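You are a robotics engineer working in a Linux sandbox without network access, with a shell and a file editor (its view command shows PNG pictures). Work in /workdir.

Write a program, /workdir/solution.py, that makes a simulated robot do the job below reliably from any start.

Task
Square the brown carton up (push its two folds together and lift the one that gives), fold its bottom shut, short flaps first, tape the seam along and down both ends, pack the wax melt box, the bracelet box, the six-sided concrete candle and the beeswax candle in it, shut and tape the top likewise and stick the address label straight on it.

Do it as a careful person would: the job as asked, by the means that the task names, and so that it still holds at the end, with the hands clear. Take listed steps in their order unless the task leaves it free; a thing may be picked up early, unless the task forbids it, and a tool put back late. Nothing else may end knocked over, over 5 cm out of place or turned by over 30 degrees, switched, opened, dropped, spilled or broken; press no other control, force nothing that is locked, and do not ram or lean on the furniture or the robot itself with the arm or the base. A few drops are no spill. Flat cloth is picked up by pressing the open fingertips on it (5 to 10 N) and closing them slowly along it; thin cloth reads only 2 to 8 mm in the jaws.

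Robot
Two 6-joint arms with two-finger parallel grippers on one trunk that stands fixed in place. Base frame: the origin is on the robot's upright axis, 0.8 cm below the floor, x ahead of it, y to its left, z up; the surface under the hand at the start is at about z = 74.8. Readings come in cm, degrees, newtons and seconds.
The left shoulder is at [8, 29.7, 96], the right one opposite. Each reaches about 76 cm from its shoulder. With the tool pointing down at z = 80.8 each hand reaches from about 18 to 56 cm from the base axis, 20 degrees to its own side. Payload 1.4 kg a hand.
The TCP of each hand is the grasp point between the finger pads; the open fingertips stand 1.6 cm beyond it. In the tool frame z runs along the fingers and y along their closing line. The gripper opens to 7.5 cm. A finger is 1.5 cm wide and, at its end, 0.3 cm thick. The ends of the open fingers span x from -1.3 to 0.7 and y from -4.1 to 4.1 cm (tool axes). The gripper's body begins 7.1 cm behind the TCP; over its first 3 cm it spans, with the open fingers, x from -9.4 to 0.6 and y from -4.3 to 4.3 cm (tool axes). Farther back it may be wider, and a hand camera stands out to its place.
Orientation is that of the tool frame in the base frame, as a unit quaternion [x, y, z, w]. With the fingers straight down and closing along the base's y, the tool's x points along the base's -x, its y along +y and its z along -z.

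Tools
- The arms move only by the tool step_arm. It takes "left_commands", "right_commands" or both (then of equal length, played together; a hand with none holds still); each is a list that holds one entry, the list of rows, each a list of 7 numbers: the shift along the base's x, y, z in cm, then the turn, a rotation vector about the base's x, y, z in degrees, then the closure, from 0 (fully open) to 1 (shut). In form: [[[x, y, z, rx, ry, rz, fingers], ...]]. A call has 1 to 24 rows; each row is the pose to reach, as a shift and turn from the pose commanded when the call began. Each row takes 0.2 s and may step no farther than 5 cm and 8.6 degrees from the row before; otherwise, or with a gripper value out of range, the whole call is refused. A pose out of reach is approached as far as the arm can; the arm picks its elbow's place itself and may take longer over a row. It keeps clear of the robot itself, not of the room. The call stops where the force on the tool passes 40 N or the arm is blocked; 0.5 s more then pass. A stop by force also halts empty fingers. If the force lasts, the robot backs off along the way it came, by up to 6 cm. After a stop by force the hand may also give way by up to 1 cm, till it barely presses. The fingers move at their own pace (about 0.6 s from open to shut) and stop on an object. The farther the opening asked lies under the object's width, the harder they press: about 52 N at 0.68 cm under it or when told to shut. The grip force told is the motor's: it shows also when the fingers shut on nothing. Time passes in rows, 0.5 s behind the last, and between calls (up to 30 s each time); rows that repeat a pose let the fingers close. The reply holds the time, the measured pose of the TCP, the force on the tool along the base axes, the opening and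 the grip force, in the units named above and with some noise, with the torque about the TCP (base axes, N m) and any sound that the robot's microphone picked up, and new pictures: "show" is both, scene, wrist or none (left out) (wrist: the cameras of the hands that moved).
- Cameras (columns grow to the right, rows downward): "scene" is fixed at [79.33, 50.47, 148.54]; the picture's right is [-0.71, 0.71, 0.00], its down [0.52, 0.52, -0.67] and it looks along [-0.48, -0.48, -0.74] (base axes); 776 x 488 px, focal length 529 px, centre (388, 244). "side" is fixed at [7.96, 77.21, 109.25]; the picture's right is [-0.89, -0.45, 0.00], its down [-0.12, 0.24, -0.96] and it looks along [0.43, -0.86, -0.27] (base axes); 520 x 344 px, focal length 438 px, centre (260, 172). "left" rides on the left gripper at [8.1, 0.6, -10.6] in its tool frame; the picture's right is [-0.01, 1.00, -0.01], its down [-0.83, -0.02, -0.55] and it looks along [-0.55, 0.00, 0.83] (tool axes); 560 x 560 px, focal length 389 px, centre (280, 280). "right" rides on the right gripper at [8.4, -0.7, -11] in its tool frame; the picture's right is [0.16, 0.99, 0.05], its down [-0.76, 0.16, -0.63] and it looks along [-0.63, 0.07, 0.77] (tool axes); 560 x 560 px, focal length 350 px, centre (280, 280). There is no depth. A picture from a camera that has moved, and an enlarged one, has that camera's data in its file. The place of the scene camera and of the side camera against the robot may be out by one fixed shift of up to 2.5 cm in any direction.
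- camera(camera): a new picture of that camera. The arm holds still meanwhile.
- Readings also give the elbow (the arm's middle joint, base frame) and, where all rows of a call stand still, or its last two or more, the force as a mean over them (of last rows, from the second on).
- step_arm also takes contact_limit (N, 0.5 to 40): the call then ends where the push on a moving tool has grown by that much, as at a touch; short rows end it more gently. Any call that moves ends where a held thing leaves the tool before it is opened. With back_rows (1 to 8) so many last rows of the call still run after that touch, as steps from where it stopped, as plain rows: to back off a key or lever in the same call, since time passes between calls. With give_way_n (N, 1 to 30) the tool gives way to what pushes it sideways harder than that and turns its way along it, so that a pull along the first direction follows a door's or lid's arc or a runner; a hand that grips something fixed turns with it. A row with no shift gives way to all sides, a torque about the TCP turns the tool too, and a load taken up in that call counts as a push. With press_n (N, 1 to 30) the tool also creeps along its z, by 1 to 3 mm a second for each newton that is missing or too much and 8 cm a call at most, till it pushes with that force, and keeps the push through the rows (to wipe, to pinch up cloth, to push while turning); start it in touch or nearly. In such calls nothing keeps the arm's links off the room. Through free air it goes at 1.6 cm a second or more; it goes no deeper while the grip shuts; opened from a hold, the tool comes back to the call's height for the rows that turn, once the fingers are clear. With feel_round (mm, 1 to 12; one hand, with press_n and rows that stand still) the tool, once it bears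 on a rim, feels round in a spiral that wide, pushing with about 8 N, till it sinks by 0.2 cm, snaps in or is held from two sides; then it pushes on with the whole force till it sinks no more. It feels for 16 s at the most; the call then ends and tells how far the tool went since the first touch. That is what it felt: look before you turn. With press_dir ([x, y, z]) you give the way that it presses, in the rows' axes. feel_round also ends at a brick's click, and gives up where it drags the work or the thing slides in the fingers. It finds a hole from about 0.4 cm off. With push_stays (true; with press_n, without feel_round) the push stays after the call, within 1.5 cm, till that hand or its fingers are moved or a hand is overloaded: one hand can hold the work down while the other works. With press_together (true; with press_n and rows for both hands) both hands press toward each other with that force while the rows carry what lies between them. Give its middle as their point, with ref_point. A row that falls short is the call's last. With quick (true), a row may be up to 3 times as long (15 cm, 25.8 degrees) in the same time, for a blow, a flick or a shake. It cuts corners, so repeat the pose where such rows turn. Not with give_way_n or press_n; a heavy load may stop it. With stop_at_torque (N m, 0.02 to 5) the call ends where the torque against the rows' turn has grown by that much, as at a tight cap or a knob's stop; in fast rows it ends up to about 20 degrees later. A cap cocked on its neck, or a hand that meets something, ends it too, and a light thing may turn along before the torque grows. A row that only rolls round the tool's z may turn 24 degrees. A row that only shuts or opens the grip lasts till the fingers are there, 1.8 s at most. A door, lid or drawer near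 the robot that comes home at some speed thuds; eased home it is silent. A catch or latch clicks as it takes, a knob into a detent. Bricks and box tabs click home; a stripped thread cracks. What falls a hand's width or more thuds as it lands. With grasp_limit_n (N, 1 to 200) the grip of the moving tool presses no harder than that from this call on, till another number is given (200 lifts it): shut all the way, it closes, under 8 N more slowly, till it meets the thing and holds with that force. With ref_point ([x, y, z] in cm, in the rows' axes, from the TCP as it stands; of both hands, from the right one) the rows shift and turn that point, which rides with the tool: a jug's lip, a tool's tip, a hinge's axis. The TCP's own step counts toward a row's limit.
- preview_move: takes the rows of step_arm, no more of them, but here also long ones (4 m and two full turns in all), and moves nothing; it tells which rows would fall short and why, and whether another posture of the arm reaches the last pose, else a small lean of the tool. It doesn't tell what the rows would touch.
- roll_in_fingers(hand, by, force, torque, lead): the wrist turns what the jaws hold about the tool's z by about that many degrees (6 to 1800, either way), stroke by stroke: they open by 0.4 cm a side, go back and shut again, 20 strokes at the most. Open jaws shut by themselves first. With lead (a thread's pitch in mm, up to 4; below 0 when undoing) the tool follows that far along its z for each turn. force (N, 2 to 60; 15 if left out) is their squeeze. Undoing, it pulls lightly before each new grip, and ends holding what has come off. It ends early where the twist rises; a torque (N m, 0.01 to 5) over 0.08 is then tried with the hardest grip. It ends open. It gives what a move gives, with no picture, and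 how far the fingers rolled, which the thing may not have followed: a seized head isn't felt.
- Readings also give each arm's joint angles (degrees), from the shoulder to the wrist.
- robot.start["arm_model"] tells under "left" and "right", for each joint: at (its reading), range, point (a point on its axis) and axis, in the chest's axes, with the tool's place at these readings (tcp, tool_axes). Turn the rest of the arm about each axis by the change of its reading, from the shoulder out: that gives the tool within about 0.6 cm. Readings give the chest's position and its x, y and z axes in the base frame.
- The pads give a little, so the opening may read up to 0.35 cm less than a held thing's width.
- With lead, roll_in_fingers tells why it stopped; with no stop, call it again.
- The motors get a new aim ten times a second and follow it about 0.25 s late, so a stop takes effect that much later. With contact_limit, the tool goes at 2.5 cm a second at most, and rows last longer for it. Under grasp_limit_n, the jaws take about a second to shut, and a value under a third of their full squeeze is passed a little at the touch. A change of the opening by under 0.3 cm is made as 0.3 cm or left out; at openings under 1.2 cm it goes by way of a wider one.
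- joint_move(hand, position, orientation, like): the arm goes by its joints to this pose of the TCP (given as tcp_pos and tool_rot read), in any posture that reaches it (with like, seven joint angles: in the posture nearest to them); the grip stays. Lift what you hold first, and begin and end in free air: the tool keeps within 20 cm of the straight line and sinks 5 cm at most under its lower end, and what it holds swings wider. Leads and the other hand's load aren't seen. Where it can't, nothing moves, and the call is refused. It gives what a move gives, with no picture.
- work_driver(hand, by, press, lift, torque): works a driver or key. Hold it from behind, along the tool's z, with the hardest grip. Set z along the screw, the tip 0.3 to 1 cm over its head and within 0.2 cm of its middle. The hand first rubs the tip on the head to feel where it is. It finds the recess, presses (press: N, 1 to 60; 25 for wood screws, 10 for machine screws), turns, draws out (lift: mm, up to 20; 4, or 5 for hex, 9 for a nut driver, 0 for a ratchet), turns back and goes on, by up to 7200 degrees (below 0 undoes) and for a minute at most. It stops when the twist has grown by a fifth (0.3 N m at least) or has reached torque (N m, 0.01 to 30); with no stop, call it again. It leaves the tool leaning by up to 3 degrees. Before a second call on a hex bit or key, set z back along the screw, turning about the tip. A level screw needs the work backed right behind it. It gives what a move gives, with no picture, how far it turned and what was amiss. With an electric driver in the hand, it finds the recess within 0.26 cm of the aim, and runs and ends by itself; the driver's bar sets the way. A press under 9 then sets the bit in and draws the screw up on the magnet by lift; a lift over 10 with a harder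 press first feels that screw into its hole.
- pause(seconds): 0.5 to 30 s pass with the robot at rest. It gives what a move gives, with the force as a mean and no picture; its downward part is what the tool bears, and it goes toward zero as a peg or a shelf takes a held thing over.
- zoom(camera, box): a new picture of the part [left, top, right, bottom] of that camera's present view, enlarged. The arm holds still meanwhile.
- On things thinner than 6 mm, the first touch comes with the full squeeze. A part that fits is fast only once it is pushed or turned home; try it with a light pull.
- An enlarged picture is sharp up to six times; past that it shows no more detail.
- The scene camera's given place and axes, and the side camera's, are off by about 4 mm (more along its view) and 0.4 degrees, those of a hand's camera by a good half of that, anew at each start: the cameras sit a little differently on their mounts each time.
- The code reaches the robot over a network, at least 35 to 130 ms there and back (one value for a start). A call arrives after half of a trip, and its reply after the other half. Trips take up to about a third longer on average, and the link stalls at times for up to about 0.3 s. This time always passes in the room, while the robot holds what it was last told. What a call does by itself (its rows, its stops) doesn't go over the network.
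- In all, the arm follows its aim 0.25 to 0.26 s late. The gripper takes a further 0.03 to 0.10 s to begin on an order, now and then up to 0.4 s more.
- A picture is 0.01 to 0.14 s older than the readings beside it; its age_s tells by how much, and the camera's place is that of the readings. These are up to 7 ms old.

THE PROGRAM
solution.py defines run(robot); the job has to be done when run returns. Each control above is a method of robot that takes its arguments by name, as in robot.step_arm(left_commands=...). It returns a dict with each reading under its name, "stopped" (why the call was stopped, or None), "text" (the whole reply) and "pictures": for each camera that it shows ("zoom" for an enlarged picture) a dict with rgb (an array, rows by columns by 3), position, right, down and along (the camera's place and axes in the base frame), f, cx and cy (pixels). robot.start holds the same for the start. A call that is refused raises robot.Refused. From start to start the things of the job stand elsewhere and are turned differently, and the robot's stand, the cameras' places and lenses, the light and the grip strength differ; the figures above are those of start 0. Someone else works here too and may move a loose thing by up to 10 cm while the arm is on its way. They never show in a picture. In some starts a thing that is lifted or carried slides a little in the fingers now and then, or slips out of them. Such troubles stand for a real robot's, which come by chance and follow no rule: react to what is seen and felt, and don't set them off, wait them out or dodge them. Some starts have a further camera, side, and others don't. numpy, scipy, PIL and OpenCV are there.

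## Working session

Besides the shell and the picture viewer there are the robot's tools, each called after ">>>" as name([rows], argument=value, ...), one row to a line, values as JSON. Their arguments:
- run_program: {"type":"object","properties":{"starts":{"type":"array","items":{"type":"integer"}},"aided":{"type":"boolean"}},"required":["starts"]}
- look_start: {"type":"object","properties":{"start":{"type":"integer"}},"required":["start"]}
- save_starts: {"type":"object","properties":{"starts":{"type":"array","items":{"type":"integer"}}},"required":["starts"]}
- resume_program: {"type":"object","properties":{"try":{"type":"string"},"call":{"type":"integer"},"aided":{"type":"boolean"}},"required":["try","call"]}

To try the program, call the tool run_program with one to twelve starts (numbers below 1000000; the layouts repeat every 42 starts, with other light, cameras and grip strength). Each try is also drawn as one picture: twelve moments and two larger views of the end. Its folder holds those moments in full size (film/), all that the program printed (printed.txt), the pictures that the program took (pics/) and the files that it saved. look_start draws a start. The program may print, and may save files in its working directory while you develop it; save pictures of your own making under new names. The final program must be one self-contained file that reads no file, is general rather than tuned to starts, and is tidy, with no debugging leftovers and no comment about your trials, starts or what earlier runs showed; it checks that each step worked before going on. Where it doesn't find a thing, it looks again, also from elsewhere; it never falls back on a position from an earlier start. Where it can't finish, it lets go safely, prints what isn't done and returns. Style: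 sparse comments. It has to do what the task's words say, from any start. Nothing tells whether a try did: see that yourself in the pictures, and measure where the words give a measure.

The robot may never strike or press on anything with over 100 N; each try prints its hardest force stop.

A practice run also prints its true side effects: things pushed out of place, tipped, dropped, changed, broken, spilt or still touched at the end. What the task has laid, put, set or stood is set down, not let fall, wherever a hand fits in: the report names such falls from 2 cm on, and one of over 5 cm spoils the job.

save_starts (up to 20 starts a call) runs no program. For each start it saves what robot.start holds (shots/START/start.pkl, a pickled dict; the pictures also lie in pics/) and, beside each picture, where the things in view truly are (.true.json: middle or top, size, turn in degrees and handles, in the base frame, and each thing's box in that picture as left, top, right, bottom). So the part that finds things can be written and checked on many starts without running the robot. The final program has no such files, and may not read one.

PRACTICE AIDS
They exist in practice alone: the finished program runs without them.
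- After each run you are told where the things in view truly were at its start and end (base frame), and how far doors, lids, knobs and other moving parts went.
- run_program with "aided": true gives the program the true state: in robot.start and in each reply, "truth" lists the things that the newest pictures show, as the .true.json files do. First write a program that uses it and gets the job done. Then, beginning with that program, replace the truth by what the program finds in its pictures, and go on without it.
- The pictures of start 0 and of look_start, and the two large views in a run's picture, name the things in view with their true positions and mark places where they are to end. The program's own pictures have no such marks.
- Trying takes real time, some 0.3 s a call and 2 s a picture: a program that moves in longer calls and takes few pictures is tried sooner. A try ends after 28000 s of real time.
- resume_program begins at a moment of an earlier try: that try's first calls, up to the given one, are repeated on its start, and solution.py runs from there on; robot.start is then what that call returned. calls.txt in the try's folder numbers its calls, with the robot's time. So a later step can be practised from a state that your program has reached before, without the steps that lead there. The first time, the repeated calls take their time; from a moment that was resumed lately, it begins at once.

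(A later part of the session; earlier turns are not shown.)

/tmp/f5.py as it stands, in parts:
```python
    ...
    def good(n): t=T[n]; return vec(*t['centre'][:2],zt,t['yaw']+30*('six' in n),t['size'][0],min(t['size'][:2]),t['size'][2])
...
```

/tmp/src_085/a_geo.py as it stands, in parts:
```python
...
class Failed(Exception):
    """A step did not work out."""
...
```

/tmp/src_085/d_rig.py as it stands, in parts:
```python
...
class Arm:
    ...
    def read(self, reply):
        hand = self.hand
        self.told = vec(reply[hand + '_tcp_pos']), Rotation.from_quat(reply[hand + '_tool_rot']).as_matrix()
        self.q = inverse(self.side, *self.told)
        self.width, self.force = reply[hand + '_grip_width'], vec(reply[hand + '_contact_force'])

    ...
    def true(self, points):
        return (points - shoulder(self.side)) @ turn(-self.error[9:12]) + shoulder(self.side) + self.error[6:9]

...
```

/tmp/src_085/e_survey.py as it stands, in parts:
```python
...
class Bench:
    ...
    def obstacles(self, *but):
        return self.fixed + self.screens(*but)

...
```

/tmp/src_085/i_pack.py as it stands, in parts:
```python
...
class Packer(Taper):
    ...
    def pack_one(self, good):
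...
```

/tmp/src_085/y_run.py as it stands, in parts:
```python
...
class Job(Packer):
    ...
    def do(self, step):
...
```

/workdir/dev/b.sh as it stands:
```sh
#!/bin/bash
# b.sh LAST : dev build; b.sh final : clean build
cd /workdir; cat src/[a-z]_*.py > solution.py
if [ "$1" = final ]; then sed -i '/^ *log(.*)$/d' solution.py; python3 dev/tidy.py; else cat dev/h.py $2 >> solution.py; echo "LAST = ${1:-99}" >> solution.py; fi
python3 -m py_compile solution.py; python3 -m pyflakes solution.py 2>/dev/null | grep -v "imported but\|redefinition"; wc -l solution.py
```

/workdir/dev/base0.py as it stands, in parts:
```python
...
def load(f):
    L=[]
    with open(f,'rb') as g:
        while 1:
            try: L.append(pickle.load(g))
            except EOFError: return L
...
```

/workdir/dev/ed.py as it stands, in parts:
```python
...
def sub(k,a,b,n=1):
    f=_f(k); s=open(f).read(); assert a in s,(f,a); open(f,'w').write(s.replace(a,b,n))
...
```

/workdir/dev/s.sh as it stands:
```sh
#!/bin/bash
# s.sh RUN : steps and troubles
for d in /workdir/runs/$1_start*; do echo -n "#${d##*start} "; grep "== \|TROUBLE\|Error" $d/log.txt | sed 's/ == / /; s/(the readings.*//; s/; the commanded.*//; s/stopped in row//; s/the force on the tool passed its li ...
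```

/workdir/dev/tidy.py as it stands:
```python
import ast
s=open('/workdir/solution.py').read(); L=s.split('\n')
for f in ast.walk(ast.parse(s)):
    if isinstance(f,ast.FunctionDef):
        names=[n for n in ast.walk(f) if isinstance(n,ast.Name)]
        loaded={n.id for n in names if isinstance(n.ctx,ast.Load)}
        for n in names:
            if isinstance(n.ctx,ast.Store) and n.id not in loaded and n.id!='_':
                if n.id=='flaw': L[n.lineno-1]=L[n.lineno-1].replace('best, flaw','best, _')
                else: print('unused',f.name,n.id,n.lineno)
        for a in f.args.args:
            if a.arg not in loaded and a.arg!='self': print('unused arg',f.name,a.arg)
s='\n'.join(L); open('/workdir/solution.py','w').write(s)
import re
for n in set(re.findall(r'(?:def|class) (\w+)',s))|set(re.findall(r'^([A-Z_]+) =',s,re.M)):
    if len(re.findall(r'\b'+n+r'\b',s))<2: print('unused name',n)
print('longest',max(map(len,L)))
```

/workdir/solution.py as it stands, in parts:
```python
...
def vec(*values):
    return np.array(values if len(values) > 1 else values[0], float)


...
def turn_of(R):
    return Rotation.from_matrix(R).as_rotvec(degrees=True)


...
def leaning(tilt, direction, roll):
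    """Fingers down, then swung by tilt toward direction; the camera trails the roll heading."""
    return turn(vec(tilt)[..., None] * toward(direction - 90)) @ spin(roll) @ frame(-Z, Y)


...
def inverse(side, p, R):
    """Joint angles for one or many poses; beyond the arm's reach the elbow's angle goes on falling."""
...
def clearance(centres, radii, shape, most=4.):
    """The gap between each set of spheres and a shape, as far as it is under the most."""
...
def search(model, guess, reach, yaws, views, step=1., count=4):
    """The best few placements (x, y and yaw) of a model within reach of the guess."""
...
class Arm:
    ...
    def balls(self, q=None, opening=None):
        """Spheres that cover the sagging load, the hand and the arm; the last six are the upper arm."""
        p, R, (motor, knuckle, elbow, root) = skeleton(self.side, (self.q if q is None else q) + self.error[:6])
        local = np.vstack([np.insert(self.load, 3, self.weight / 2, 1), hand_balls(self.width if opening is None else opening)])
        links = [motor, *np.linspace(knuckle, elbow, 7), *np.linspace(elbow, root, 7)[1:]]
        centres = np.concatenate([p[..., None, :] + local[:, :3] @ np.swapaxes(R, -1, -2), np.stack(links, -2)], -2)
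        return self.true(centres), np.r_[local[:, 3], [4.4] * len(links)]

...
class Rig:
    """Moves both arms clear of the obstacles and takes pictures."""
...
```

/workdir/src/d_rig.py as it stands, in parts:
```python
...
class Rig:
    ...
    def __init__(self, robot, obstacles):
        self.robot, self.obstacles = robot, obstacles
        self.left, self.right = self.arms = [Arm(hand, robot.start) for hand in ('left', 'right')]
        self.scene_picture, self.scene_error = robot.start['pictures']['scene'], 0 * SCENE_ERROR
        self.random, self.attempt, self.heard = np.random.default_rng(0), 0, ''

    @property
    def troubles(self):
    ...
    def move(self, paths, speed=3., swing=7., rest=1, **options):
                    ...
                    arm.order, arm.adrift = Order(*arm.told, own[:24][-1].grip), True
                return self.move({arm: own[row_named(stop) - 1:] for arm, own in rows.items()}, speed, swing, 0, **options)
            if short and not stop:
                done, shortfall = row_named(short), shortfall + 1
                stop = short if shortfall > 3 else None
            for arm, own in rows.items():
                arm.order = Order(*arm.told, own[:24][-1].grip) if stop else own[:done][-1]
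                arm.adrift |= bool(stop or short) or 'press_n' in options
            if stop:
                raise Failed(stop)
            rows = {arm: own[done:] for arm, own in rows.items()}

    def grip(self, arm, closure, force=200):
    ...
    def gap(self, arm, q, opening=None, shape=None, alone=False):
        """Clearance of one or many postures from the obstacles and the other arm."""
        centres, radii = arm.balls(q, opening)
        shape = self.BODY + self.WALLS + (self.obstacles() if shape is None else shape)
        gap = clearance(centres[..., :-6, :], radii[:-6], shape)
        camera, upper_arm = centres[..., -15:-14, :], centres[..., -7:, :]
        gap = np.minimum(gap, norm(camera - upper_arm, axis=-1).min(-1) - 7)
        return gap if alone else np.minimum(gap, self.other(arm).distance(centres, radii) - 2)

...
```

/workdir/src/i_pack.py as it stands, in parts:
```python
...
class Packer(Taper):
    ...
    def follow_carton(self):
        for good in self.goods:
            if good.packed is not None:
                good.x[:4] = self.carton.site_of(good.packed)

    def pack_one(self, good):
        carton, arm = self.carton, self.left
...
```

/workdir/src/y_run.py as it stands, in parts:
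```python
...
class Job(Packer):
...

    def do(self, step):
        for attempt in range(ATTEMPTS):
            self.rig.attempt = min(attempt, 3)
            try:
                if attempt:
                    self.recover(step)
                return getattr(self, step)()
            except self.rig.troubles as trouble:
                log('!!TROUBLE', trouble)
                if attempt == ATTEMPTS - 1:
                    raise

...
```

View /workdir/runs/085_start39/pics/376_left.png

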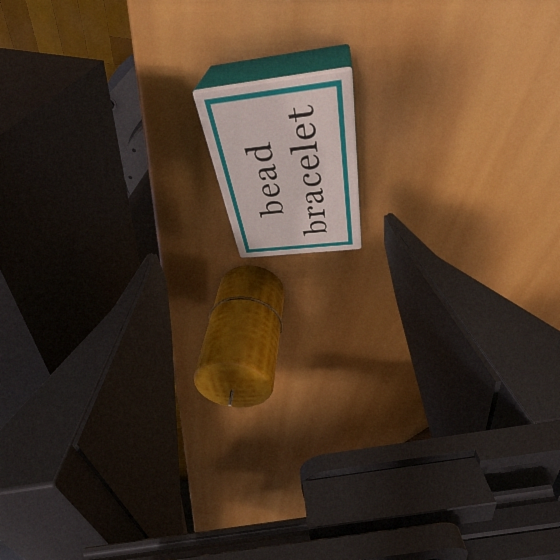

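```bash
cd /workdir && cat > /tmp/pv.py <<'EOF'


def run(robot):
    rig = Rig(robot, lambda: [])
    for arm, grip in ((rig.left, 0), (rig.left, .35), (rig.right, 0)):
        rig.grip(arm, grip)
        for y in (37, 22):
            for roll in (-110, -90, -75, -45, 0, 45, 75, 90, 110):
                for tilt, direction in ((0, 0), (12, 210), (12, 150)):
                    R = leaning(tilt, direction, roll)
                    xs = np.r_[33, np.arange(31, 19.9, -.5)] if abs(roll) < 50 else np.r_[31, np.arange(26.6, 19.9, -.3)]
                    ps = [vec(x, y * arm.side, 77) for x in xs][:24]
                    rows = [np.r_[p - arm.order.p, turn_of(R @ arm.order.R.T), grip].tolist() for p in ps]
                    try:
                        t = robot.preview_move(**{arm.hand + '_commands': [rows]})['text']
                    except robot.Refused as e:
                        print('refused', e)
                        continue
                    m = re.search(r"row (\d+)[^;)]*body", t)
                    if not m:
                        print(arm.hand, grip, y, roll, tilt, direction, 'none', t[:150].replace('\n', ' '))
                        continue
                    k = int(m[1]) - 1
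                    c, r = arm.balls(inverse(arm.side, ps[k], R))
                    g = [clearance(c[i:i + 1], r[i:i + 1], Rig.BODY) for i in range(len(c) - 6)]
                    i = np.argmin(g)
                    print(arm.hand, grip, y, roll, tilt, direction, 'row', k, 'x %.1f gap %.1f' % (ps[k][0], g[i]), i - len(c), c[i].round(1))
EOF
cat src/[a-d]_*.py /tmp/pv.py > solution.py; sed -i '/^ *log(.*)$/d' solution.py; python3 -m py_compile solution.py
```

```text
(no output)
```

>>> run_program(starts=[39])

```text
start 39: the program ran to its end; ended at 24 s after 165 calls; force stops 0; side effects: none; picture: runs/087_start39/film.png
truly, at the start (base frame, cm): brown carton middle [35.0, 12.6, 73.6], turned -80.0 degrees; wax melt box middle [41.4, 40.2, 74.8], turned -66.0 degrees; brown carton inside top [30.3, 11.7, 81.3], turned -80.0 degrees; bracelet box middle [21.7, 38.7, 75.0], turned 105.0 degrees; six-sided concrete candle middle [51.2, 31.7, 75.5], turned 98.0 degrees; beeswax candle middle [20.3, 29.5, 77.0], turned -80.0 degrees; address label middle [33.9, -44.8, 81.0], turned -122.0 degrees; brown carton back bottom flap middle [28.7, -3.8, 74.5], turned to 0.0 degrees (shut 90.0, open 0.0); brown carton front bottom flap middle [26.0, 10.9, 73.6], turned to 0.0 degrees (shut 90.0, open 0.0); brown carton left bottom flap middle [25.8, 14.0, 74.3], turned to 0.0 degrees (shut 90.0, open 0.0); brown carton right bottom flap middle [29.6, -6.7, 73.9], turned to -0.0 degrees (shut 90.0, open 0.0); brown carton back wall middle [37.7, -2.1, 74.5], turned to 178.0 degrees (shut 90.0, open 0.0); brown carton left wall middle [34.4, 15.6, 74.3], turned to 2.0 degrees (shut 90.0, open 0.0); brown carton right wall middle [38.2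, -5.1, 73.9], turned to 2.0 degrees (shut 90.0, open 0.0); brown carton left top flap middle [43.0, 17.1, 74.3], turned to 0.0 degrees (shut 90.0, open 0.0); brown carton back top flap middle [46.7, -0.5, 74.5], turned to 0.0 degrees (shut 90.0, open 0.0)
truly, at the end (base frame, cm): brown carton middle [35.0, 12.6, 73.6], turned -80.0 degrees; wax melt box middle [41.4, 40.2, 74.8], turned -66.0 degrees; brown carton inside top [30.3, 11.7, 81.3], turned -80.0 degrees; bracelet box middle [21.7, 38.7, 75.0], turned 105.0 degrees; six-sided concrete candle middle [51.2, 31.7, 75.5], turned 98.0 degrees; beeswax candle middle [20.3, 29.5, 77.0], turned -80.0 degrees; address label middle [33.9, -44.8, 81.0], turned -122.0 degrees; brown carton back bottom flap middle [28.7, -3.8, 74.5], turned to 0.0 degrees (shut 90.0, open 0.0); brown carton front bottom flap middle [26.0, 10.9, 73.6], turned to 0.0 degrees (shut 90.0, open 0.0); brown carton left bottom flap middle [25.8, 14.0, 74.3], turned to 0.0 degrees (shut 90.0, open 0.0); brown carton right bottom flap middle [29.6, -6.7, 73.9], turned to -0.0 degrees (shut 90.0, open 0.0); brown carton back wall middle [37.7, -2.1, 74.5], turned to 178.0 degrees (shut 90.0, open 0.0); brown carton left wall middle [34.4, 15.6, 74.3], turned to 2.0 degrees (shut 90.0, open 0.0); brown carton right wall middle [38.2, -5.1, 73.9], turned to 2.0 degrees (shut 90.0, open 0.0); brown carton left top flap middle [43.0, 17.1, 74.3], turned to 0.0 degrees (shut 90.0, open 0.0); brown carton back top flap middle [46.7, -0.5, 74.5], turned to 0.0 degrees (shut 90.0, open 0.0)
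truly, parts that move: brown carton back bottom flap turns from 90 (shut) to 0 (open) degrees: 0 at the start, 0 to 0 on the way, 0 at the end; brown carton front bottom flap turns from 90 (shut) to 0 (open) degrees: 0 at the start, 0 to 0 on the way, 0 at the end; brown carton left bottom flap turns from 90 (shut) to 0 (open) degrees: 0 at the start, 0 to 0 on the way, 0 at the end; brown carton right bottom flap turns from 90 (shut) to 0 (open) degrees: -0 at the start, -0 to -0 on the way, -0 at the end; brown carton back wall turns from 90 (shut) to 0 (open) degrees: 178 at the start, 178 to 178 on the way, 178 at the end; brown carton left wall turns from 90 (shut) to 0 (open) degrees: 2 at the start, 2 to 2 on the way, 2 at the end; brown carton right wall turns from 90 (shut) to 0 (open) degrees: 2 at the start, 2 to 2 on the way, 2 at the end; brown carton left top flap turns from 90 (shut) to 0 (open) degrees: 0 at the start, 0 to 0 on the way, 0 at the end
15 x 22.4 gap -0.3 -36 [ 17.5 -28.6  83.7]
right 0 37 90 12 210 row 19 x 21.2 gap -0.3 -36 [ 17.5 -27.9  83.6]
right 0 37 90 12 150 row 19 x 21.2 gap -0.2 -24 [ 17.6 -36.8  84.5]
right 0 37 110 0 0 none right hand would fall short: row 5, 6, 7, 8, 9, 10, 11, 12, 13, 14, 15, 16, 17, 18, 19, 20, 21, 22, 23, 24 (row 5: joint 6 at its end (1 is at the sho
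right 0 37 110 12 210 row 10 x 23.9 gap -0.1 -36 [ 17.7 -30.1  84.3]
right 0 37 110 12 150 none right hand would fall short: row 1, 2, 3, 4, 5, 6, 7, 8, 9, 10, 11, 12, 13, 14, 15, 16, 17, 18, 19, 20, 21, 22, 23, 24 (row 1: joint 6 at its end (1 i
right 0 22 -110 0 0 none right hand would fall short: row 1, 2, 3, 4, 5, 6, 7, 8, 9, 10, 11, 12, 13, 14, 15, 16, 17, 18, 19, 20, 21, 22, 23, 24 (row 1: joint 6 at its end (1 i
right 0 22 -110 12 210 none right hand would fall short: row 1, 2, 3, 4, 5, 6, 7, 8, 9, 10, 11, 12, 13, 14, 15, 16, 17, 18, 19, 20, 21, 22, 23, 24 (row 1: joint 6 at its end (1 i
right 0 22 -110 12 150 row 10 x 23.9 gap -0.1 -39 [ 17.7 -28.9  84.3]
right 0 22 -90 0 0 row 16 x 22.1 gap -0.6 -35 [ 17.2 -27.9  83.7]
right 0 22 -90 12 210 row 19 x 21.2 gap -0.2 -27 [ 17.6 -22.2  84.5]
right 0 22 -90 12 150 row 19 x 21.2 gap -0.3 -39 [ 17.5 -31.1  83.6]
right 0 22 -75 0 0 row 16 x 22.1 gap -0.2 -27 [ 17.6 -24.1  83.7]
right 0 22 -75 12 210 row 20 x 20.9 gap -0.3 -62 [ 17.  -23.3  80.9]
right 0 22 -75 12 150 row 20 x 20.9 gap -0.3 -62 [ 17.  -24.   80.6]
right 0 22 -45 0 0 row 22 x 20.5 gap -2.7 -15 [ 14.5 -16.   88.5]
right 0 22 -45 12 210 none every row is in reach
right 0 22 -45 12 150 none every row is in reach
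right 0 22 0 0 0 none every row is in reach
right 0 22 0 12 210 none every row is in reach
right 0 22 0 12 150 none every row is in reach
right 0 22 45 0 0 row 22 x 20.5 gap -2.7 -15 [ 14.5 -28.   88.5]
right 0 22 45 12 210 none every row is in reach
right 0 22 45 12 150 none every row is in reach
right 0 22 75 0 0 row 16 x 22.1 gap -0.2 -24 [ 17.6 -19.9  83.7]
right 0 22 75 12 210 row 19 x 21.2 gap 0.0 -45 [ 17.3 -20.   80.6]
right 0 22 75 12 150 row 19 x 21.2 gap 0.0 -45 [ 17.3 -20.7  80.9]
right 0 22 90 0 0 row 15 x 22.4 gap -0.3 -36 [ 17.5 -13.6  83.7]
right 0 22 90 12 210 row 19 x 21.2 gap -0.3 -36 [ 17.5 -12.9  83.6]
right 0 22 90 12 150 row 19 x 21.2 gap -0.2 -24 [ 17.6 -21.8  84.5]
right 0 22 110 0 0 row 6 x 25.1 gap -0.2 -36 [ 17.6 -15.8  83.7]
right 0 22 110 12 210 row 10 x 23.9 gap -0.1 -36 [ 17.7 -15.1  84.3]
right 0 22 110 12 150 row 10 x 23.9 gap -0.0 -36 [ 17.8 -16.6  85.6]
```

```bash
cd /workdir && grep -v none runs/087_start39/printed.txt | grep "^left"; cp /tmp/final_085.py solution.py
```

```text
left 0 37 -110 12 150 row 10 x 23.9 gap -0.1 -39 [17.7 30.1 84.3]
left 0 37 -90 0 0 row 15 x 22.4 gap -0.3 -39 [17.5 28.6 83.7]
left 0 37 -90 12 210 row 19 x 21.2 gap -0.2 -27 [17.6 36.8 84.5]
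left 0 37 -90 12 150 row 19 x 21.2 gap -0.3 -39 [17.5 27.9 83.6]
left 0 37 -75 0 0 row 16 x 22.1 gap -0.2 -27 [17.6 34.9 83.7]
left 0 37 -75 12 210 row 19 x 21.2 gap 0.0 -62 [17.3 35.7 80.9]
left 0 37 -75 12 150 row 19 x 21.2 gap 0.0 -62 [17.3 35.  80.6]
left 0 37 -45 0 0 row 21 x 21.0 gap -0.9 -15 [15.  43.  88.5]
left 0 37 45 0 0 row 22 x 20.5 gap -2.7 -15 [14.5 31.  88.5]
left 0 37 75 0 0 row 16 x 22.1 gap -0.2 -24 [17.6 39.1 83.7]
left 0 37 75 12 210 row 20 x 20.9 gap -0.3 -45 [17.  39.  80.6]
left 0 37 75 12 150 row 20 x 20.9 gap -0.3 -45 [17.  38.3 80.9]
left 0 37 90 0 0 row 15 x 22.4 gap -0.3 -32 [17.5 42.9 83.7]
left 0 37 90 12 210 row 19 x 21.2 gap -0.3 -28 [17.5 41.1 84.1]
left 0 37 90 12 150 row 19 x 21.2 gap -0.2 -24 [17.6 37.2 84.5]
left 0 37 110 0 0 row 7 x 24.8 gap -0.3 -36 [17.3 43.2 83.7]
left 0 37 110 12 210 row 11 x 23.6 gap 0.1 -44 [17.5 42.4 82.2]
left 0 37 110 12 150 row 10 x 23.9 gap -0.0 -36 [17.8 42.4 85.6]
left 0 22 -110 0 0 row 6 x 25.1 gap -0.2 -39 [17.6 15.8 83.7]
left 0 22 -110 12 210 row 10 x 23.9 gap -0.0 -39 [17.8 16.6 85.6]
left 0 22 -110 12 150 row 10 x 23.9 gap -0.1 -39 [17.7 15.1 84.3]
left 0 22 -90 0 0 row 15 x 22.4 gap -0.3 -35 [17.5 16.1 83.7]
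left 0 22 -90 12 210 row 19 x 21.2 gap -0.2 -27 [17.6 21.8 84.5]
left 0 22 -90 12 150 row 19 x 21.2 gap -0.3 -39 [17.5 12.9 83.6]
left 0 22 -75 0 0 row 16 x 22.1 gap -0.2 -27 [17.6 19.9 83.7]
left 0 22 -75 12 210 row 19 x 21.2 gap 0.0 -62 [17.3 20.7 80.9]
left 0 22 -75 12 150 row 19 x 21.2 gap 0.0 -62 [17.3 20.  80.6]
left 0 22 -45 0 0 row 21 x 21.0 gap -2.7 -15 [15.  28.  88.5]
left 0 22 45 0 0 row 22 x 20.5 gap -2.7 -15 [14.5 16.  88.5]
left 0 22 75 0 0 row 16 x 22.1 gap -0.2 -24 [17.6 24.1 83.7]
left 0 22 75 12 210 row 20 x 20.9 gap -0.3 -45 [17.  24.  80.6]
left 0 22 75 12 150 row 20 x 20.9 gap -0.3 -45 [17.  23.3 80.9]
left 0 22 90 0 0 row 15 x 22.4 gap -0.3 -36 [17.5 30.4 83.7]
left 0 22 90 12 210 row 19 x 21.2 gap -0.3 -36 [17.5 31.1 83.6]
left 0 22 90 12 150 row 19 x 21.2 gap -0.2 -24 [17.6 22.2 84.5]
left 0 22 110 12 210 row 10 x 23.9 gap -0.1 -36 [17.7 28.9 84.3]
left 0.35 37 -110 12 150 row 14 x 22.7 gap -0.2 -39 [17.6 29.6 84. ]
left 0.35 37 -90 0 0 row 19 x 21.2 gap -0.2 -27 [17.6 36.1 83.7]
left 0.35 37 -90 12 210 row 23 x 20.0 gap -0.2 -27 [17.6 36.8 84.3]
left 0.35 37 -90 12 150 row 23 x 20.0 gap -0.3 -39 [17.5 27.9 83.3]
left 0.35 37 -75 0 0 row 20 x 20.9 gap -0.2 -27 [17.6 35.2 83.7]
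left 0.35 37 -75 12 210 row 23 x 20.0 gap 0.1 -62 [17.4 36.1 80.6]
left 0.35 37 -75 12 150 row 23 x 20.0 gap 0.1 -62 [17.4 35.4 80.4]
left 0.35 37 -45 0 0 row 23 x 20.0 gap -0.9 -16 [15.8 41.2 89. ]
left 0.35 37 75 0 0 row 20 x 20.9 gap -0.2 -24 [17.6 38.8 83.7]
left 0.35 37 90 0 0 row 20 x 20.9 gap -0.6 -24 [17.2 37.9 83.7]
left 0.35 37 90 12 210 row 23 x 20.0 gap -0.2 -28 [17.6 41.1 83.9]
left 0.35 37 90 12 150 row 23 x 20.0 gap -0.2 -24 [17.6 37.2 84.3]
left 0.35 37 110 0 0 row 11 x 23.6 gap 0.1 -36 [17.3 43.6 83.7]
left 0.35 37 110 12 210 row 16 x 22.1 gap -0.3 -44 [17.2 42.9 82. ]
left 0.35 37 110 12 150 row 15 x 22.4 gap -0.3 -36 [17.5 42.9 85.4]
left 0.35 22 -110 0 0 row 10 x 23.9 gap -0.2 -39 [17.6 15.4 83.7]
left 0.35 22 -110 12 210 row 14 x 22.7 gap -0.0 -39 [17.8 16.1 85.4]
left 0.35 22 -110 12 150 row 14 x 22.7 gap -0.2 -39 [17.6 14.6 84. ]
left 0.35 22 -90 0 0 row 19 x 21.2 gap -0.3 -27 [17.5 21.1 83.7]
left 0.35 22 -90 12 210 row 23 x 20.0 gap -0.2 -27 [17.6 21.8 84.3]
left 0.35 22 -90 12 150 row 23 x 20.0 gap -0.3 -39 [17.5 12.9 83.3]
left 0.35 22 -75 0 0 row 20 x 20.9 gap -0.2 -27 [17.6 20.2 83.7]
left 0.35 22 -75 12 210 row 23 x 20.0 gap 0.1 -62 [17.4 21.1 80.6]
left 0.35 22 -75 12 150 row 23 x 20.0 gap 0.1 -62 [17.4 20.4 80.4]
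left 0.35 22 -45 0 0 row 23 x 20.0 gap -2.7 -15 [14.  28.  88.5]
left 0.35 22 75 0 0 row 20 x 20.9 gap -0.2 -24 [17.6 23.8 83.7]
left 0.35 22 90 0 0 row 20 x 20.9 gap -0.6 -24 [17.2 22.9 83.7]
left 0.35 22 90 12 210 row 23 x 20.0 gap -0.3 -36 [17.5 31.1 83.3]
left 0.35 22 90 12 150 row 23 x 20.0 gap -0.2 -24 [17.6 22.2 84.3]
left 0.35 22 110 12 210 row 14 x 22.7 gap -0.2 -36 [17.6 29.4 84. ]
```

```bash
cd /workdir && cat dev/ed.py && python3 - <<'EOF'
exec(open('/workdir/dev/ed.py').read())
sub('d', """        self.random, self.attempt, self.heard = np.random.default_rng(0), 0, ''
""", """        self.random, self.attempt, self.heard = np.random.default_rng(0), 0, ''
        self.body_margin = 0
""")
sub('d', """            if stop:
                raise Failed(stop)
""", """            if stop:
                self.body_margin += .8 * ('body' in short)
                raise Failed(stop)
""")
sub('d', """        shape = self.BODY + self.WALLS + (self.obstacles() if shape is None else shape)
        gap = clearance(centres[..., :-6, :], radii[:-6], shape)
""", """        shape = self.WALLS + (self.obstacles() if shape is None else shape)
        gap = np.minimum(clearance(centres[..., :-6, :], radii[:-6], shape),
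                         clearance(centres[..., :-6, :], radii[:-6] + self.body_margin, self.BODY))
""")
sub('y', """    def do(self, step):
""", """    def do(self, step):
        self.rig.body_margin = 0
""")
sub('i', """        for good in self.goods:
            if good.packed is None:
                self.pack_one(good)
""", """        for good in self.goods:
            good.restaged &= self.rig.attempt < 2
            if good.packed is None:
                self.pack_one(good)
""")
EOF
grep -n "BODY\|restaged" src/*.py; cat src/e_survey.py
```

```text
import glob
def _f(k): return glob.glob(f'/workdir/src/{k}_*.py')[0] if len(k)==1 else k
def sub(k,a,b,n=1):
    f=_f(k); s=open(f).read(); assert a in s,(f,a); open(f,'w').write(s.replace(a,b,n))
def cut(k,a,b,new):
    """replace from a up to (not including) b; b=None: to the end"""
    f=_f(k); s=open(f).read(); i=s.index(a); j=s.index(b,i+1) if b else len(s); open(f,'w').write(s[:i]+new+s[j:])
src/d_rig.py:118:    BODY = [cuboid(-20, 16.3, -42, 42, 60, 89.3), column(-3, 0, 6, 89, 170, 6)]
src/d_rig.py:191:                         clearance(centres[..., :-6, :], radii[:-6] + self.body_margin, self.BODY))
src/e_survey.py:60:        self.nominal, self.period, self.restaged = vec(size), period, False
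src/f_goods.py:225:        good.restaged = True
src/f_goods.py:233:            if other is not good and other.packed is None and not other.restaged and self.room_for(other, other.x, lane) < 1.5:
src/i_pack.py:105:        if picks[g, k] + flaw > 3 and not good.restaged or picks[g, k] > HOPELESS:
src/i_pack.py:155:            good.restaged &= self.rig.attempt < 2


# ---------------------------------------------------------------- finding things

TABLE_LEVEL = 74.5
SURE = .5
GOODS = (('wax melt box', box_parts, (8.62, 5.27, 2.64), 180),
         ('bracelet box', box_parts, (7.61, 5.58, 3.04), 180),
         ('concrete candle', hex_parts, (5.77, 5., 4.31), 60),
         ('beeswax candle', pillar_parts, (4.21, 4.21, 7.6), 15))


class Thing:
    """A model, its parameters as last seen, how far they may be off, and the turns to try in a search."""

    held, grasp, packed, upset = None, None, None, False

    def __init__(self, name, model, x, spread, yaws):
        self.name, self.model, self.x, self.spread, self.yaws = name, model, vec(x), vec(spread), yaws

    def guesses(self, reach, views, count):
        return search(self.model, self.x, reach, self.yaws, views, self.spread[0], count)

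    def see(self, x, views):
        self.x = x

    @property
    def shape(self):
        return self.model(self.x)

    @property
    def middle(self):
        points = corners(self.shape)
        return (points.min(0) + points.max(0)) / 2


class Carton(Thing):
    def __init__(self, x):
        super().__init__('carton', lying_carton, x, (1.5, 1.5, 0, 5, 0), range(-30, 31, 6))

    def site_of(self, slot):
        return np.concatenate([self.x[:3] + slot[..., :3] @ spin(self.x[3]).T, self.x[3] + slot[..., 3:]], -1)

    def slot_of(self, site):
        return np.r_[(site[:3] - self.x[:3]) @ spin(self.x[3]), site[3:4] - self.x[3]]

    def holds(self, point):
        return bool((abs(self.slot_of(point)[:2]) < (LONG / 2, SHORT / 2)).all())


class Good(Thing):
    """One of the things to pack. Like the gun, it is gripped across its y axis; discs cover it from above."""

    side, squeeze, weight, tilt, foot = 1, 14, 0., -5, 0.
    pivots, play, slack = (0, -12, 12), (.6, .15, .6, 1, 5, 1), .3

    def __init__(self, name, parts, size, period, place):
        super().__init__(name, partial(rigid, parts(*size)), (*place, 0, 0, 0, 1),
                         (1, 1, 0, 8, 0, 0, .04), range(0, period, 15))
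        self.nominal, self.period, self.restaged = vec(size), period, False

    length = property(lambda self: self.nominal[0] * self.x[6])
    width = property(lambda self: self.nominal[1] * self.x[6])
    height = property(lambda self: self.nominal[2] * self.x[6])
    span = property(lambda self: self.length if self.x[5] else self.width)
    hold = property(lambda self: (.75 * self.height - .3) * Z)
    held_parts = property(lambda self: self.model(np.r_[np.zeros(5), self.x[5:]]))

    def guesses(self, reach, views, count):
        """A candle that has been upset may lie on its side."""
        if not self.upset or self.period == 180:
            return super().guesses(reach, views, count)
        topple = vec(0, 0, self.width / 2, 0, 0, 90, 0)
        standing = self.x - self.x[5] / 90 * topple
        return (search(self.model, standing, reach, self.yaws, views, 1, count)
                + search(self.model, standing + topple, reach, range(0, 360, 15), views, 1, 2 * count))

    def see(self, x, views):
        ways = [x, x + np.r_[self.height * attitude(x)[:, 2], 180, 0, 0, 0]] if x[5] and self.period == 60 else [x]
        self.x = max(ways, key=lambda x: evidence(self.model(x)[-1:], views, self.model(x)[:-1], .5))

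    @property
    def discs(self):
        if self.period < 180:
            return vec([(0, 0, self.length / 2)])
        return vec([(end * self.length / 4, 0, .62 * self.width) for end in (-1, 1)])


class Gun(Thing):
    side, squeeze, weight, tilt, foot = -1, 200, 4., 43, 2.9
    pivots, play, slack = (0, 6, 12), (.3, .3, .2, .5, 2, 2), .6
    held_parts = [*GUN_PARTS[:-1], SIDE_PLATE, HANDLE_END]
    period, span, height, hold = 360, 2., 5.7, vec(-5.1, -1.9, -1.2)
    discs = vec((-14, -1.9, 2), (-10, -1.9, 2.5), (-5, -1.9, 2.5), (3.7, .9, 5.4), (9, -3, 3), (13.5, -4, 2.5))

    def __init__(self, place):
        super().__init__('tape gun', partial(rigid, GUN_PARTS), (*place + self.foot * Z, 0, 0, 0, 1),
                         (1.5, 1.5, 0, 6, 0, 0, 0), range(-108, 109, 12))


class Bench:
    """What stands where, as the cameras tell it."""

    def __init__(self, robot):
        self.rig = Rig(robot, self.obstacles)
        self.left, self.right = self.rig.arms
        self.level, self.things = TABLE_LEVEL, []
        self.fixed = [cuboid(14, 120, -90, 90, 60, TABLE_LEVEL + 11), cuboid(62, 120, -50, 50, 60, TABLE_LEVEL + 30)]

    def obstacles(self, *but):
        return self.fixed + self.screens(*but)

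    def screens(self, *but):
        return [solid for thing in self.things if not thing.held and thing not in but for solid in thing.shape]

    def on_table(self, x, y):
        return vec(x, y, self.level)

    def survey(self):
        rig, views, overviews = self.rig, [], []
        for arm in rig.arms:
            rig.stand_by(rig.other(arm))
            postures = []
            for distance in (44, 38, 34, 32, 32, 32):
                views.append(rig.look(arm, self.on_table(45, 0), distance, 55, None, postures))
                postures.append(arm.q)
            for x, y in ((52, 24), (42, 48)):
                overviews.append(rig.look(arm, self.on_table(x, y * arm.side), 42, 65))
        rig.stand_by(self.right)
        views.append(rig.scene(self.on_table(47, 0), 26))
        overviews += [rig.scene(self.on_table(47, y), radius) for y, radius in ((34, 28), (-36, 28), (0, 70))]
        self.find_carton(views)
        for view in overviews:
            view.put(view.locate())
        self.find_table([views[0], views[6], *overviews[1::2], overviews[-1]])
        self.gun = Gun(self.on_table(50, -35))
        self.feeder = Thing('label', feeder_shape, (50, -42, self.level + 7.5, 0), (1.5, 1.5, .2, 6), range(-96, 97, 12))
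        self.goods = [Good(*good, self.on_table(48, 27)) for good in GOODS]
        self.find_all(self.right, [self.gun, self.feeder], (28, 28), [*overviews[2:4], overviews[5]], views)
        self.find_all(self.left, self.goods, (28, 35), [views[0], *overviews[:2], overviews[4]], views[1:])
        self.fixed, self.gun_home = furniture_shape(self.table), self.gun.x[:4].copy()

    def find_table(self, views):
        guesses = search(table_shape, (*self.on_table(26, 0), 0), vec(14, 28), range(-12, 13, 2), views, 2, 8)
        found = best_fit(table_shape, guesses, (3, 3, 0, 3), views, window=2)
        log('table', found.evidence, found.x)
        if found.evidence < .4:
            raise Failed('the table was not found')
        self.table = found.x

    def inset(self, points):
        """How far the points lie inside the free part of the table."""
        local = (points - self.table[:3]) @ spin(self.table[3])
        return np.minimum(22.5 - abs(local[..., 0] - 22.5), TABLE_WIDTH / 2 - abs(local[..., 1]))

    def find_all(self, arm, things, reach, views, further=()):
        """Searches round the things' places, takes the surest first, and looks from elsewhere for the rest."""
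        missing = list(things)
        for attempt in range(4):
            found, screens = [], self.screens(*missing)
            for thing in missing:
                for x in thing.guesses(vec(reach), views, 7):
                    best = sorted([*views, *further], key=lambda view: -len(view.support(thing.model(x))))[:5]
                    found.append((fit(thing.model, x, thing.spread, best, thing.spread[0], screens), thing))
            for result, thing in sorted(found, key=lambda item: -item[0].evidence):
                if thing in missing and result.evidence > SURE and self.plausible(thing, result, views):
                    log(thing.name, round(result.evidence, 2), result.x, miss(thing, result.x))
                    thing.see(result.x, views)
                    missing.remove(thing)
                    self.things += [thing] * (thing not in self.things)
            if not missing:
                return
            missing[0].upset = attempt > 0 or missing[0].upset
            spots = missing[0].x[:2] + vec(reach) * self.rig.random.uniform(-.6, .6, (4, 2))
            views, further = [self.rig.look(arm, self.on_table(*spot), 36) for spot in spots], views
        raise Failed(f'the {missing[0].name} was not found')

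    def plausible(self, thing, found, views):
        """Not where another thing is seen as well, nor in the carton unless it was put there."""
        middle, carton = corners(thing.model(found.x)[:1]).mean(0), self.carton
        if thing is not carton and carton.model is standing_carton and carton.holds(middle) != (thing.packed is not None):
            return False
        rivals = [other for other in self.things if other not in (thing, carton) and clearance(middle[None], 0, other.shape) < .5]
        return all(fit(other.model, other.x, other.spread, views).evidence < found.evidence - .15 for other in rivals)

    def recognise(self, thing, views, reach=0):
        """Updates the thing's place if the views show it there or within reach."""
        guesses = [thing.x, *thing.guesses(reach, views, 3)] if reach else [thing.x]
        spread = thing.spread * (np.arange(len(thing.x)) < 5)
        found = best_fit(thing.model, guesses, spread, views, screens=self.screens(thing))
        log('see', thing.name, round(found.evidence, 2), found.x, miss(thing, found.x))
        if found.evidence < SURE - .05 or not self.plausible(thing, found, views):
            return False
        thing.see(found.x, views)
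        return True

    def find(self, arm, thing, distance=28.):
        """Looks at the thing anew, since it may have been moved."""
        views = [self.rig.look(arm, thing.middle, distance), self.rig.scene(thing.middle, 24)]
        if not self.recognise(thing, views, 13):
            self.find_all(arm, [thing], (21, 21), views)
        return views[:1]

    def find_carton(self, views):
        """Finds the flat carton, which also serves as the pattern for calibrating arms and cameras."""
        def sight(view, guesses, window):
            return best_fit(lying_carton, guesses, (3, 3, 1, 5, 0), [view], window=window, slack=12)

        guess, best = vec(*self.on_table(45, 5), -90, FLAT), Fit(0, None, None)
        for view in views[::6] + views[1::3]:
            found = sight(view, search(lying_carton, guess, (21, 28), range(-88, 90, 8), [view], 2, 3), 2)
            best = max(best, found, key=lambda found: found.evidence)
            if best.evidence > .55:
                break
        x = best.x
        sightings = [sight(view, search(lying_carton, x, 7, (-6, 0, 6), [view], 1.5, 2), 1.5) for view in views]
        x = self.calibrate(x, views, sightings)
        reverse = x + vec(*SHORT * toward(x[3]), 180, 0)
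        if evidence(lying_carton(reverse), views) > evidence(lying_carton(x), views) + .02:
            x = reverse
        log('rev', evidence(lying_carton(reverse), views), evidence(lying_carton(x), views), vec([s.evidence for s in sightings]))
        x = self.calibrate(x, views, [sight(view, [x], .7) for view in views])
        self.level = x[2]
        self.carton = Carton(x)
        self.things = [self.carton]

    def calibrate(self, guess, views, sightings):
        """Sets the errors of arms and cameras under which the sightings agree, and returns what they show."""
        rig = self.rig

        def marks(x, place):
            points = upright([vec([-10, -12, 0], [-10, 12, 0], [25, 12, 0], [25, -12, 0], [7, 0, 15])], x)[0]
            return (points - place[0]) @ place[1]

        def residuals(state):
            for arm, error in zip(rig.arms, state[:36].reshape(2, -1) * ARM_ERROR):
                arm.assume(error)
            rig.scene_error = state[36:42] * SCENE_ERROR
            x[:4] = guess[:4] + 10 * state[42:]
            misses = vec([(marks(x, view.locate()) - points).ravel() for view, points in seen]) / .35
            size = dot(misses, misses)[:, None] / 40 + 1e-9
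            return np.r_[state, (misses * np.sqrt(np.log1p(size) / size)).ravel()]

        seen = [(view, marks(found.x, found.places[0])) for view, found in zip(views, sightings) if found.evidence > .35]
        if len(seen) < 8:
            raise Failed('the carton was not found')
        x = guess.copy()
        r = residuals(least_squares(residuals, np.zeros(46), ftol=1e-3).x)
        log('calibrated', x, len(seen), norm(r[:42]), norm(r[46:].reshape(-1, 15), axis=1).round(1))
        if norm(r[:42]) > 8:
            raise Failed('the views of the carton do not agree')
        for view in views:
            view.put(view.locate())
        return x
```

```bash
cd /workdir && ls shots | wc -l; ls shots/39 shots/39/pics; python3 - <<'EOF'
import json,glob
for n in range(42):
    out={}
    for f in glob.glob(f'/workdir/shots/{n}/pics/*.true.json'):
        d=json.load(open(f))
        L=d if isinstance(d,list) else d.get('things',d)
        for t in L:
            nm=t.get('name','')
            if any(k in nm for k in('wax melt','bracelet','candle')) and 'middle' in t: out[nm]=t['middle']
    print(n,' '.join('%s(%.0f,%.0f)'%(k[:3],v[0],v[1]) for k,v in out.items() if v[0]<26 or v[0]>60 or (v[0]-6)**2+(v[1]-30)**2>55**2),end=' | ')
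EOF
```

```text
20
0  | 1  | 2  | 3  | 4  | 5  | 6  | 7  | 8  | 9  | 10  | 11  | 12  | 13  | 14  | 15  | 16  | 17  | 18  | 19  | 20  | 21  | 22  | 23  | 24  | 25  | 26  | 27  | 28  | 29  | 30  | 31  | 32  | 33  | 34  | 35  | 36  | 37  | 38  | 39  | 40  | 41  | ls: cannot access 'shots/39': No such file or directory
ls: cannot access 'shots/39/pics': No such file or directory
```

```bash
cd /workdir && ls shots/0 runs/084_start*/ | head -30; cat dev/h.py | head -90; cat dev/s2.sh; for n in $(seq 0 41); do f=$(ls -t runs/*_start$n/printed.txt runs/*_start$((n+42))/printed.txt runs/*_start$((n+84))/printed.txt 2>/dev/null | xargs grep -l "^.*beeswax candle 0" | head -1); [ -n "$f" ] && echo -n "$n: " && grep -m4 -E "^[0-9 .]*(wax melt box|bracelet box|concrete candle|beeswax candle) 0" $f | sed -E 's/.*(wax|bra|con|bee)[a-z ]* 0\.[0-9]+ \[ *([0-9.]+) +([-0-9.]+).*/\1 \2 \3/' | tr '\n' ' ' && echo; done
```

```text
runs/084_start100/:
calls.txt
ck_10_341_719.20_39.80.pkl
ck_11_460_906.50_37.54.pkl
ck_12_478_948.20_36.51.pkl
ck_13_523_1062.20_48.52.pkl
ck_14_544_1096.50_48.54.pkl
ck_15_589_1177.50_43.39.pkl
ck_16_619_1243.40_46.34.pkl
ck_17_633_1282.80_24.28.pkl
ck_18_650_1304.50_24.28.pkl
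ck_1_43_87.30_24.46.pkl
ck_2_102_173.30_24.31.pkl
ck_3_161_334.10_35.84.pkl
ck_4_173_364.40_24.19.pkl
ck_5_190_402.00_30.70.pkl
ck_6_231_497.00_47.01.pkl
ck_7_245_521.00_47.02.pkl
ck_8_290_602.50_41.43.pkl
ck_9_310_659.60_40.50.pkl
film
film.png
log.txt
pics
printed.txt
rec.pkl
solution.py
start.pkl

runs/084_start101/:


# ================================================================ dev harness
import pickle, time, traceback, glob, os, sys
np.set_printoptions(precision=2, suppress=True, linewidth=220)
cv2.setNumThreads(1)
DEV = dict(n=0, truth={}, seen={}, t=0.)
def log(*a):
    if not a: return
    with open('log.txt', 'a') as f: print(f"{DEV['n']} {DEV['t']:.0f}s", *a, file=f)
def flaps():
    T = DEV['truth']; o = ''
    g = lambda n: '%.0f' % T['brown carton ' + n]['now'] if DEV['seen'].get('brown carton ' + n) == DEV['n'] else '-'
    if DEV['seen'].get('brown carton') == DEV['n']: c = T['brown carton']; o = f"C{c['centre']} y{c['yaw']:.0f} t{c['tilt']} "
    return o + 'w' + '/'.join(g(s + ' wall') for s in ('left', 'back')) + ''.join(' ' + k[0].upper() + ','.join(g(f'{s} {k} flap') for s in ('left', 'right', 'front', 'back')) for k in ('bottom', 'top'))
def miss(thing, x):
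    n = {'concrete candle': 'six-sided concrete candle', 'tape gun': 'red tape gun', 'label': 'address label', 'carton': 'brown carton'}.get(thing.name, thing.name)
    t = DEV['truth'].get(n)
    if not t: return ''
    old = '' if DEV['seen'][n] == DEV['n'] else '(old)'
    c = vec(t['centre']); mine = corners(thing.model(x)[:1]).mean(0) if hasattr(thing, 'nominal') else x[:3]
    if thing.name == 'carton': mine = min((thing.model(x)[k].mean((0, 1)) for k in (0, 6)), key=lambda m: norm(m - c))
    return f"ERR{old}{(mine - c).round(1)} {wrap(x[3] - t['yaw'], 30 if 'candle' in n else 90):.0f}" + (f" k{x[6] * thing.nominal[2] / t['size'][2]:.2f}" if hasattr(thing, 'nominal') else '')
def roller_state(j, grasp):
    if not DEV['truth']: return ()
    x = j.carton.x; S = spin(x[3]); o = x[:3] + (rim_height(x) + BOARD) * Z; G = j.right.pose()[1] @ grasp.R.T
    g = DEV['truth']['red tape gun']; hv = vec(g['handles'][0]) - g['centre']; p = 191 - np.degrees(np.arctan2(hv[2], -np.hypot(*hv[:2])))
    true = g['centre'] + spin(g['yaw']) @ turn(p * Y) @ turn(90 * X) @ ROLLER
    c = DEV['truth']['brown carton']; yaw = x[3] + wrap(c['yaw'] - x[3], 180); T = spin(yaw); w = vec(c['centre'])
    oc = w - np.sign((w - x[:3]) @ S[:, 1]) * 7.675 * T[:, 1] + (TALL / 2 + BOARD) * Z
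    return ((j.right.point(PAD + (ROLLER - grasp.point) @ grasp.R) - o) @ S).round(1), round(-np.degrees(np.arcsin(G[2, 0]))), 'true', ((true - oc) @ T).round(1), round(p), round(g['yaw'] - yaw), g['tilt'], 'f', push_estimate(j.right, PAD + (ROLLER - grasp.point) @ grasp.R, x[3])
def push_estimate(arm, by, yaw):
    nudged = arm.q + np.degrees(1e-4) * np.eye(6); J = (arm.point(by, nudged) - arm.point(by)) * 1e4
    tq = (inverse(arm.side, *arm.order[:2]) - arm.q) * JOINT_STIFFNESS
    if arm.weight: m = arm.load.mean(0); tq -= (arm.point(m, nudged) - arm.point(m))[:, 2] * 1e4 * arm.weight
    w = 1 / vec(150, 150, 150, 15, 15, 15)
    return (np.linalg.lstsq(J * w[:, None], tq * w, rcond=None)[0] @ spin(yaw)).round().astype(int)
class Recorder:
    def __init__(s, robot): s.r, s.start, s.Refused = robot, robot.start, robot.Refused
    def __getattr__(s, tool):
        def call(**k):
            r = getattr(s.r, tool)(**k); DEV['n'] += 1; DEV['t'] = r.get('time_s', DEV['t'])
            for t in r.get('truth', []): DEV['truth'][t['name']] = t; DEV['seen'][t['name']] = DEV['n']
            slim = {**r, 'pictures': {c: {a: b for a, b in p.items() if a != 'rgb'} for c, p in r.get('pictures', {}).items()}}
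            with open('rec.pkl', 'ab') as f: pickle.dump((DEV['n'], tool, k, slim), f)
            return r
        return call
_move = Rig.move
def logged_move(self, paths, *a, **k):
    fr = [f for f in traceback.extract_stack() if f.name not in ('logged_move', 'travel', 'grip', 'go', 'play')]
    where = f'{fr[-1].name}:{fr[-1].lineno}'; h = len(self.heard)
    try: _move(self, paths, *a, **k)
    except Failed as e: where += f' !!STOP {e}'; raise
    finally:
        (c1, r1), (c2, r2) = (arm.balls() for arm in self.arms); gap = (cdist(c1, c2) - r2 - r1[:, None]).min()
        log(' ', where, *[f"{arm.hand[0].upper()}{arm.point().round(1)} F{arm.force.round().astype(int)} w{arm.width:.2f} m{min(margin(inverse(arm.side, *o[:2])) for o in paths[arm]):.0f}" for arm in paths], f'gap{gap:.1f}' if gap < 3 else '', flaps(), self.heard[h:])
Rig.move = logged_move
class Saver(pickle.Pickler):
    def persistent_id(s, o):
        if isinstance(o, Recorder): return 'robot'
        if callable(o) and globals().get(getattr(o, '__name__', '')) is o: return o.__name__
def load_job(file, robot):
    class Loader(pickle.Unpickler):
        def persistent_load(s, n): return robot if n == 'robot' else globals()[n]
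    job, dev = Loader(open(file, 'rb')).load(); DEV.update(dev); job.rig.attempt = 0; job.carton.__class__ = Carton; [vars(a).setdefault('idle', False) for a in job.rig.arms]; return job
def run(robot):
    robot = Recorder(robot); first = 0; t0 = robot.start['time_s']
    if t0 > 1:
        for file in sorted(glob.glob('/workdir/runs/*/ck_*.pkl'), key=os.path.getmtime, reverse=True):
            _, k, n, t, x = os.path.basename(file)[:-4].split('_')
            if abs(float(t) - t0) < .3 and abs(float(x) - robot.start['left_tcp_pos'][0]) < .3: break
        else: raise SystemExit('no checkpoint at %s' % t0)
        job, first = load_job(file, robot), int(k)
    else: job = Job(robot); pickle.dump(robot.start, open('start.pkl', 'wb'))
    for k, (step, _) in list(enumerate(Job.STEPS))[first:LAST + 1]:
        log('==', k, step)
        try: job.do(step) if hasattr(job, 'do') else getattr(job, step)()
        except Exception as e:
            log(traceback.format_exc()); print('FAILED', k, step, repr(e)[:200]); job.give_up(); break
        job.rig.wait(.5)
        Saver(open(f"ck_{k + 1}_{DEV['n']}_{DEV['t']:.2f}_{job.left.told[0][0]:.2f}.pkl", 'wb')).dump((job, DEV))
    import resource
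    print('cpu %.0f s, %.0f MB' % (time.process_time(), resource.getrusage(0).ru_maxrss / 1e3))
#!/bin/bash
/workdir/dev/s.sh $1 | sed 's/ [0-9]*:[0-9]*@[0-9]*s\( [0-9]*:[0-9]*@[0-9]*s\)*\( [0-9]*:[0-9]*@[0-9]*s\)/\2/g; s/!!TROUBLE *//g'
```

```bash
cd /workdir && dev/b.sh && python3 dev/t5.py 2>&1 | tail -3; df -h /workdir | tail -1
```

```text
2489 solution.py
  File "/workdir/tools_m.py", line 5, in montage
    h=max(i.shape[0] for i in ims); w=max(i.shape[1] for i in ims)
ValueError: max() iterable argument is empty
/dev/vda        252G   14G   68G  17% /
```

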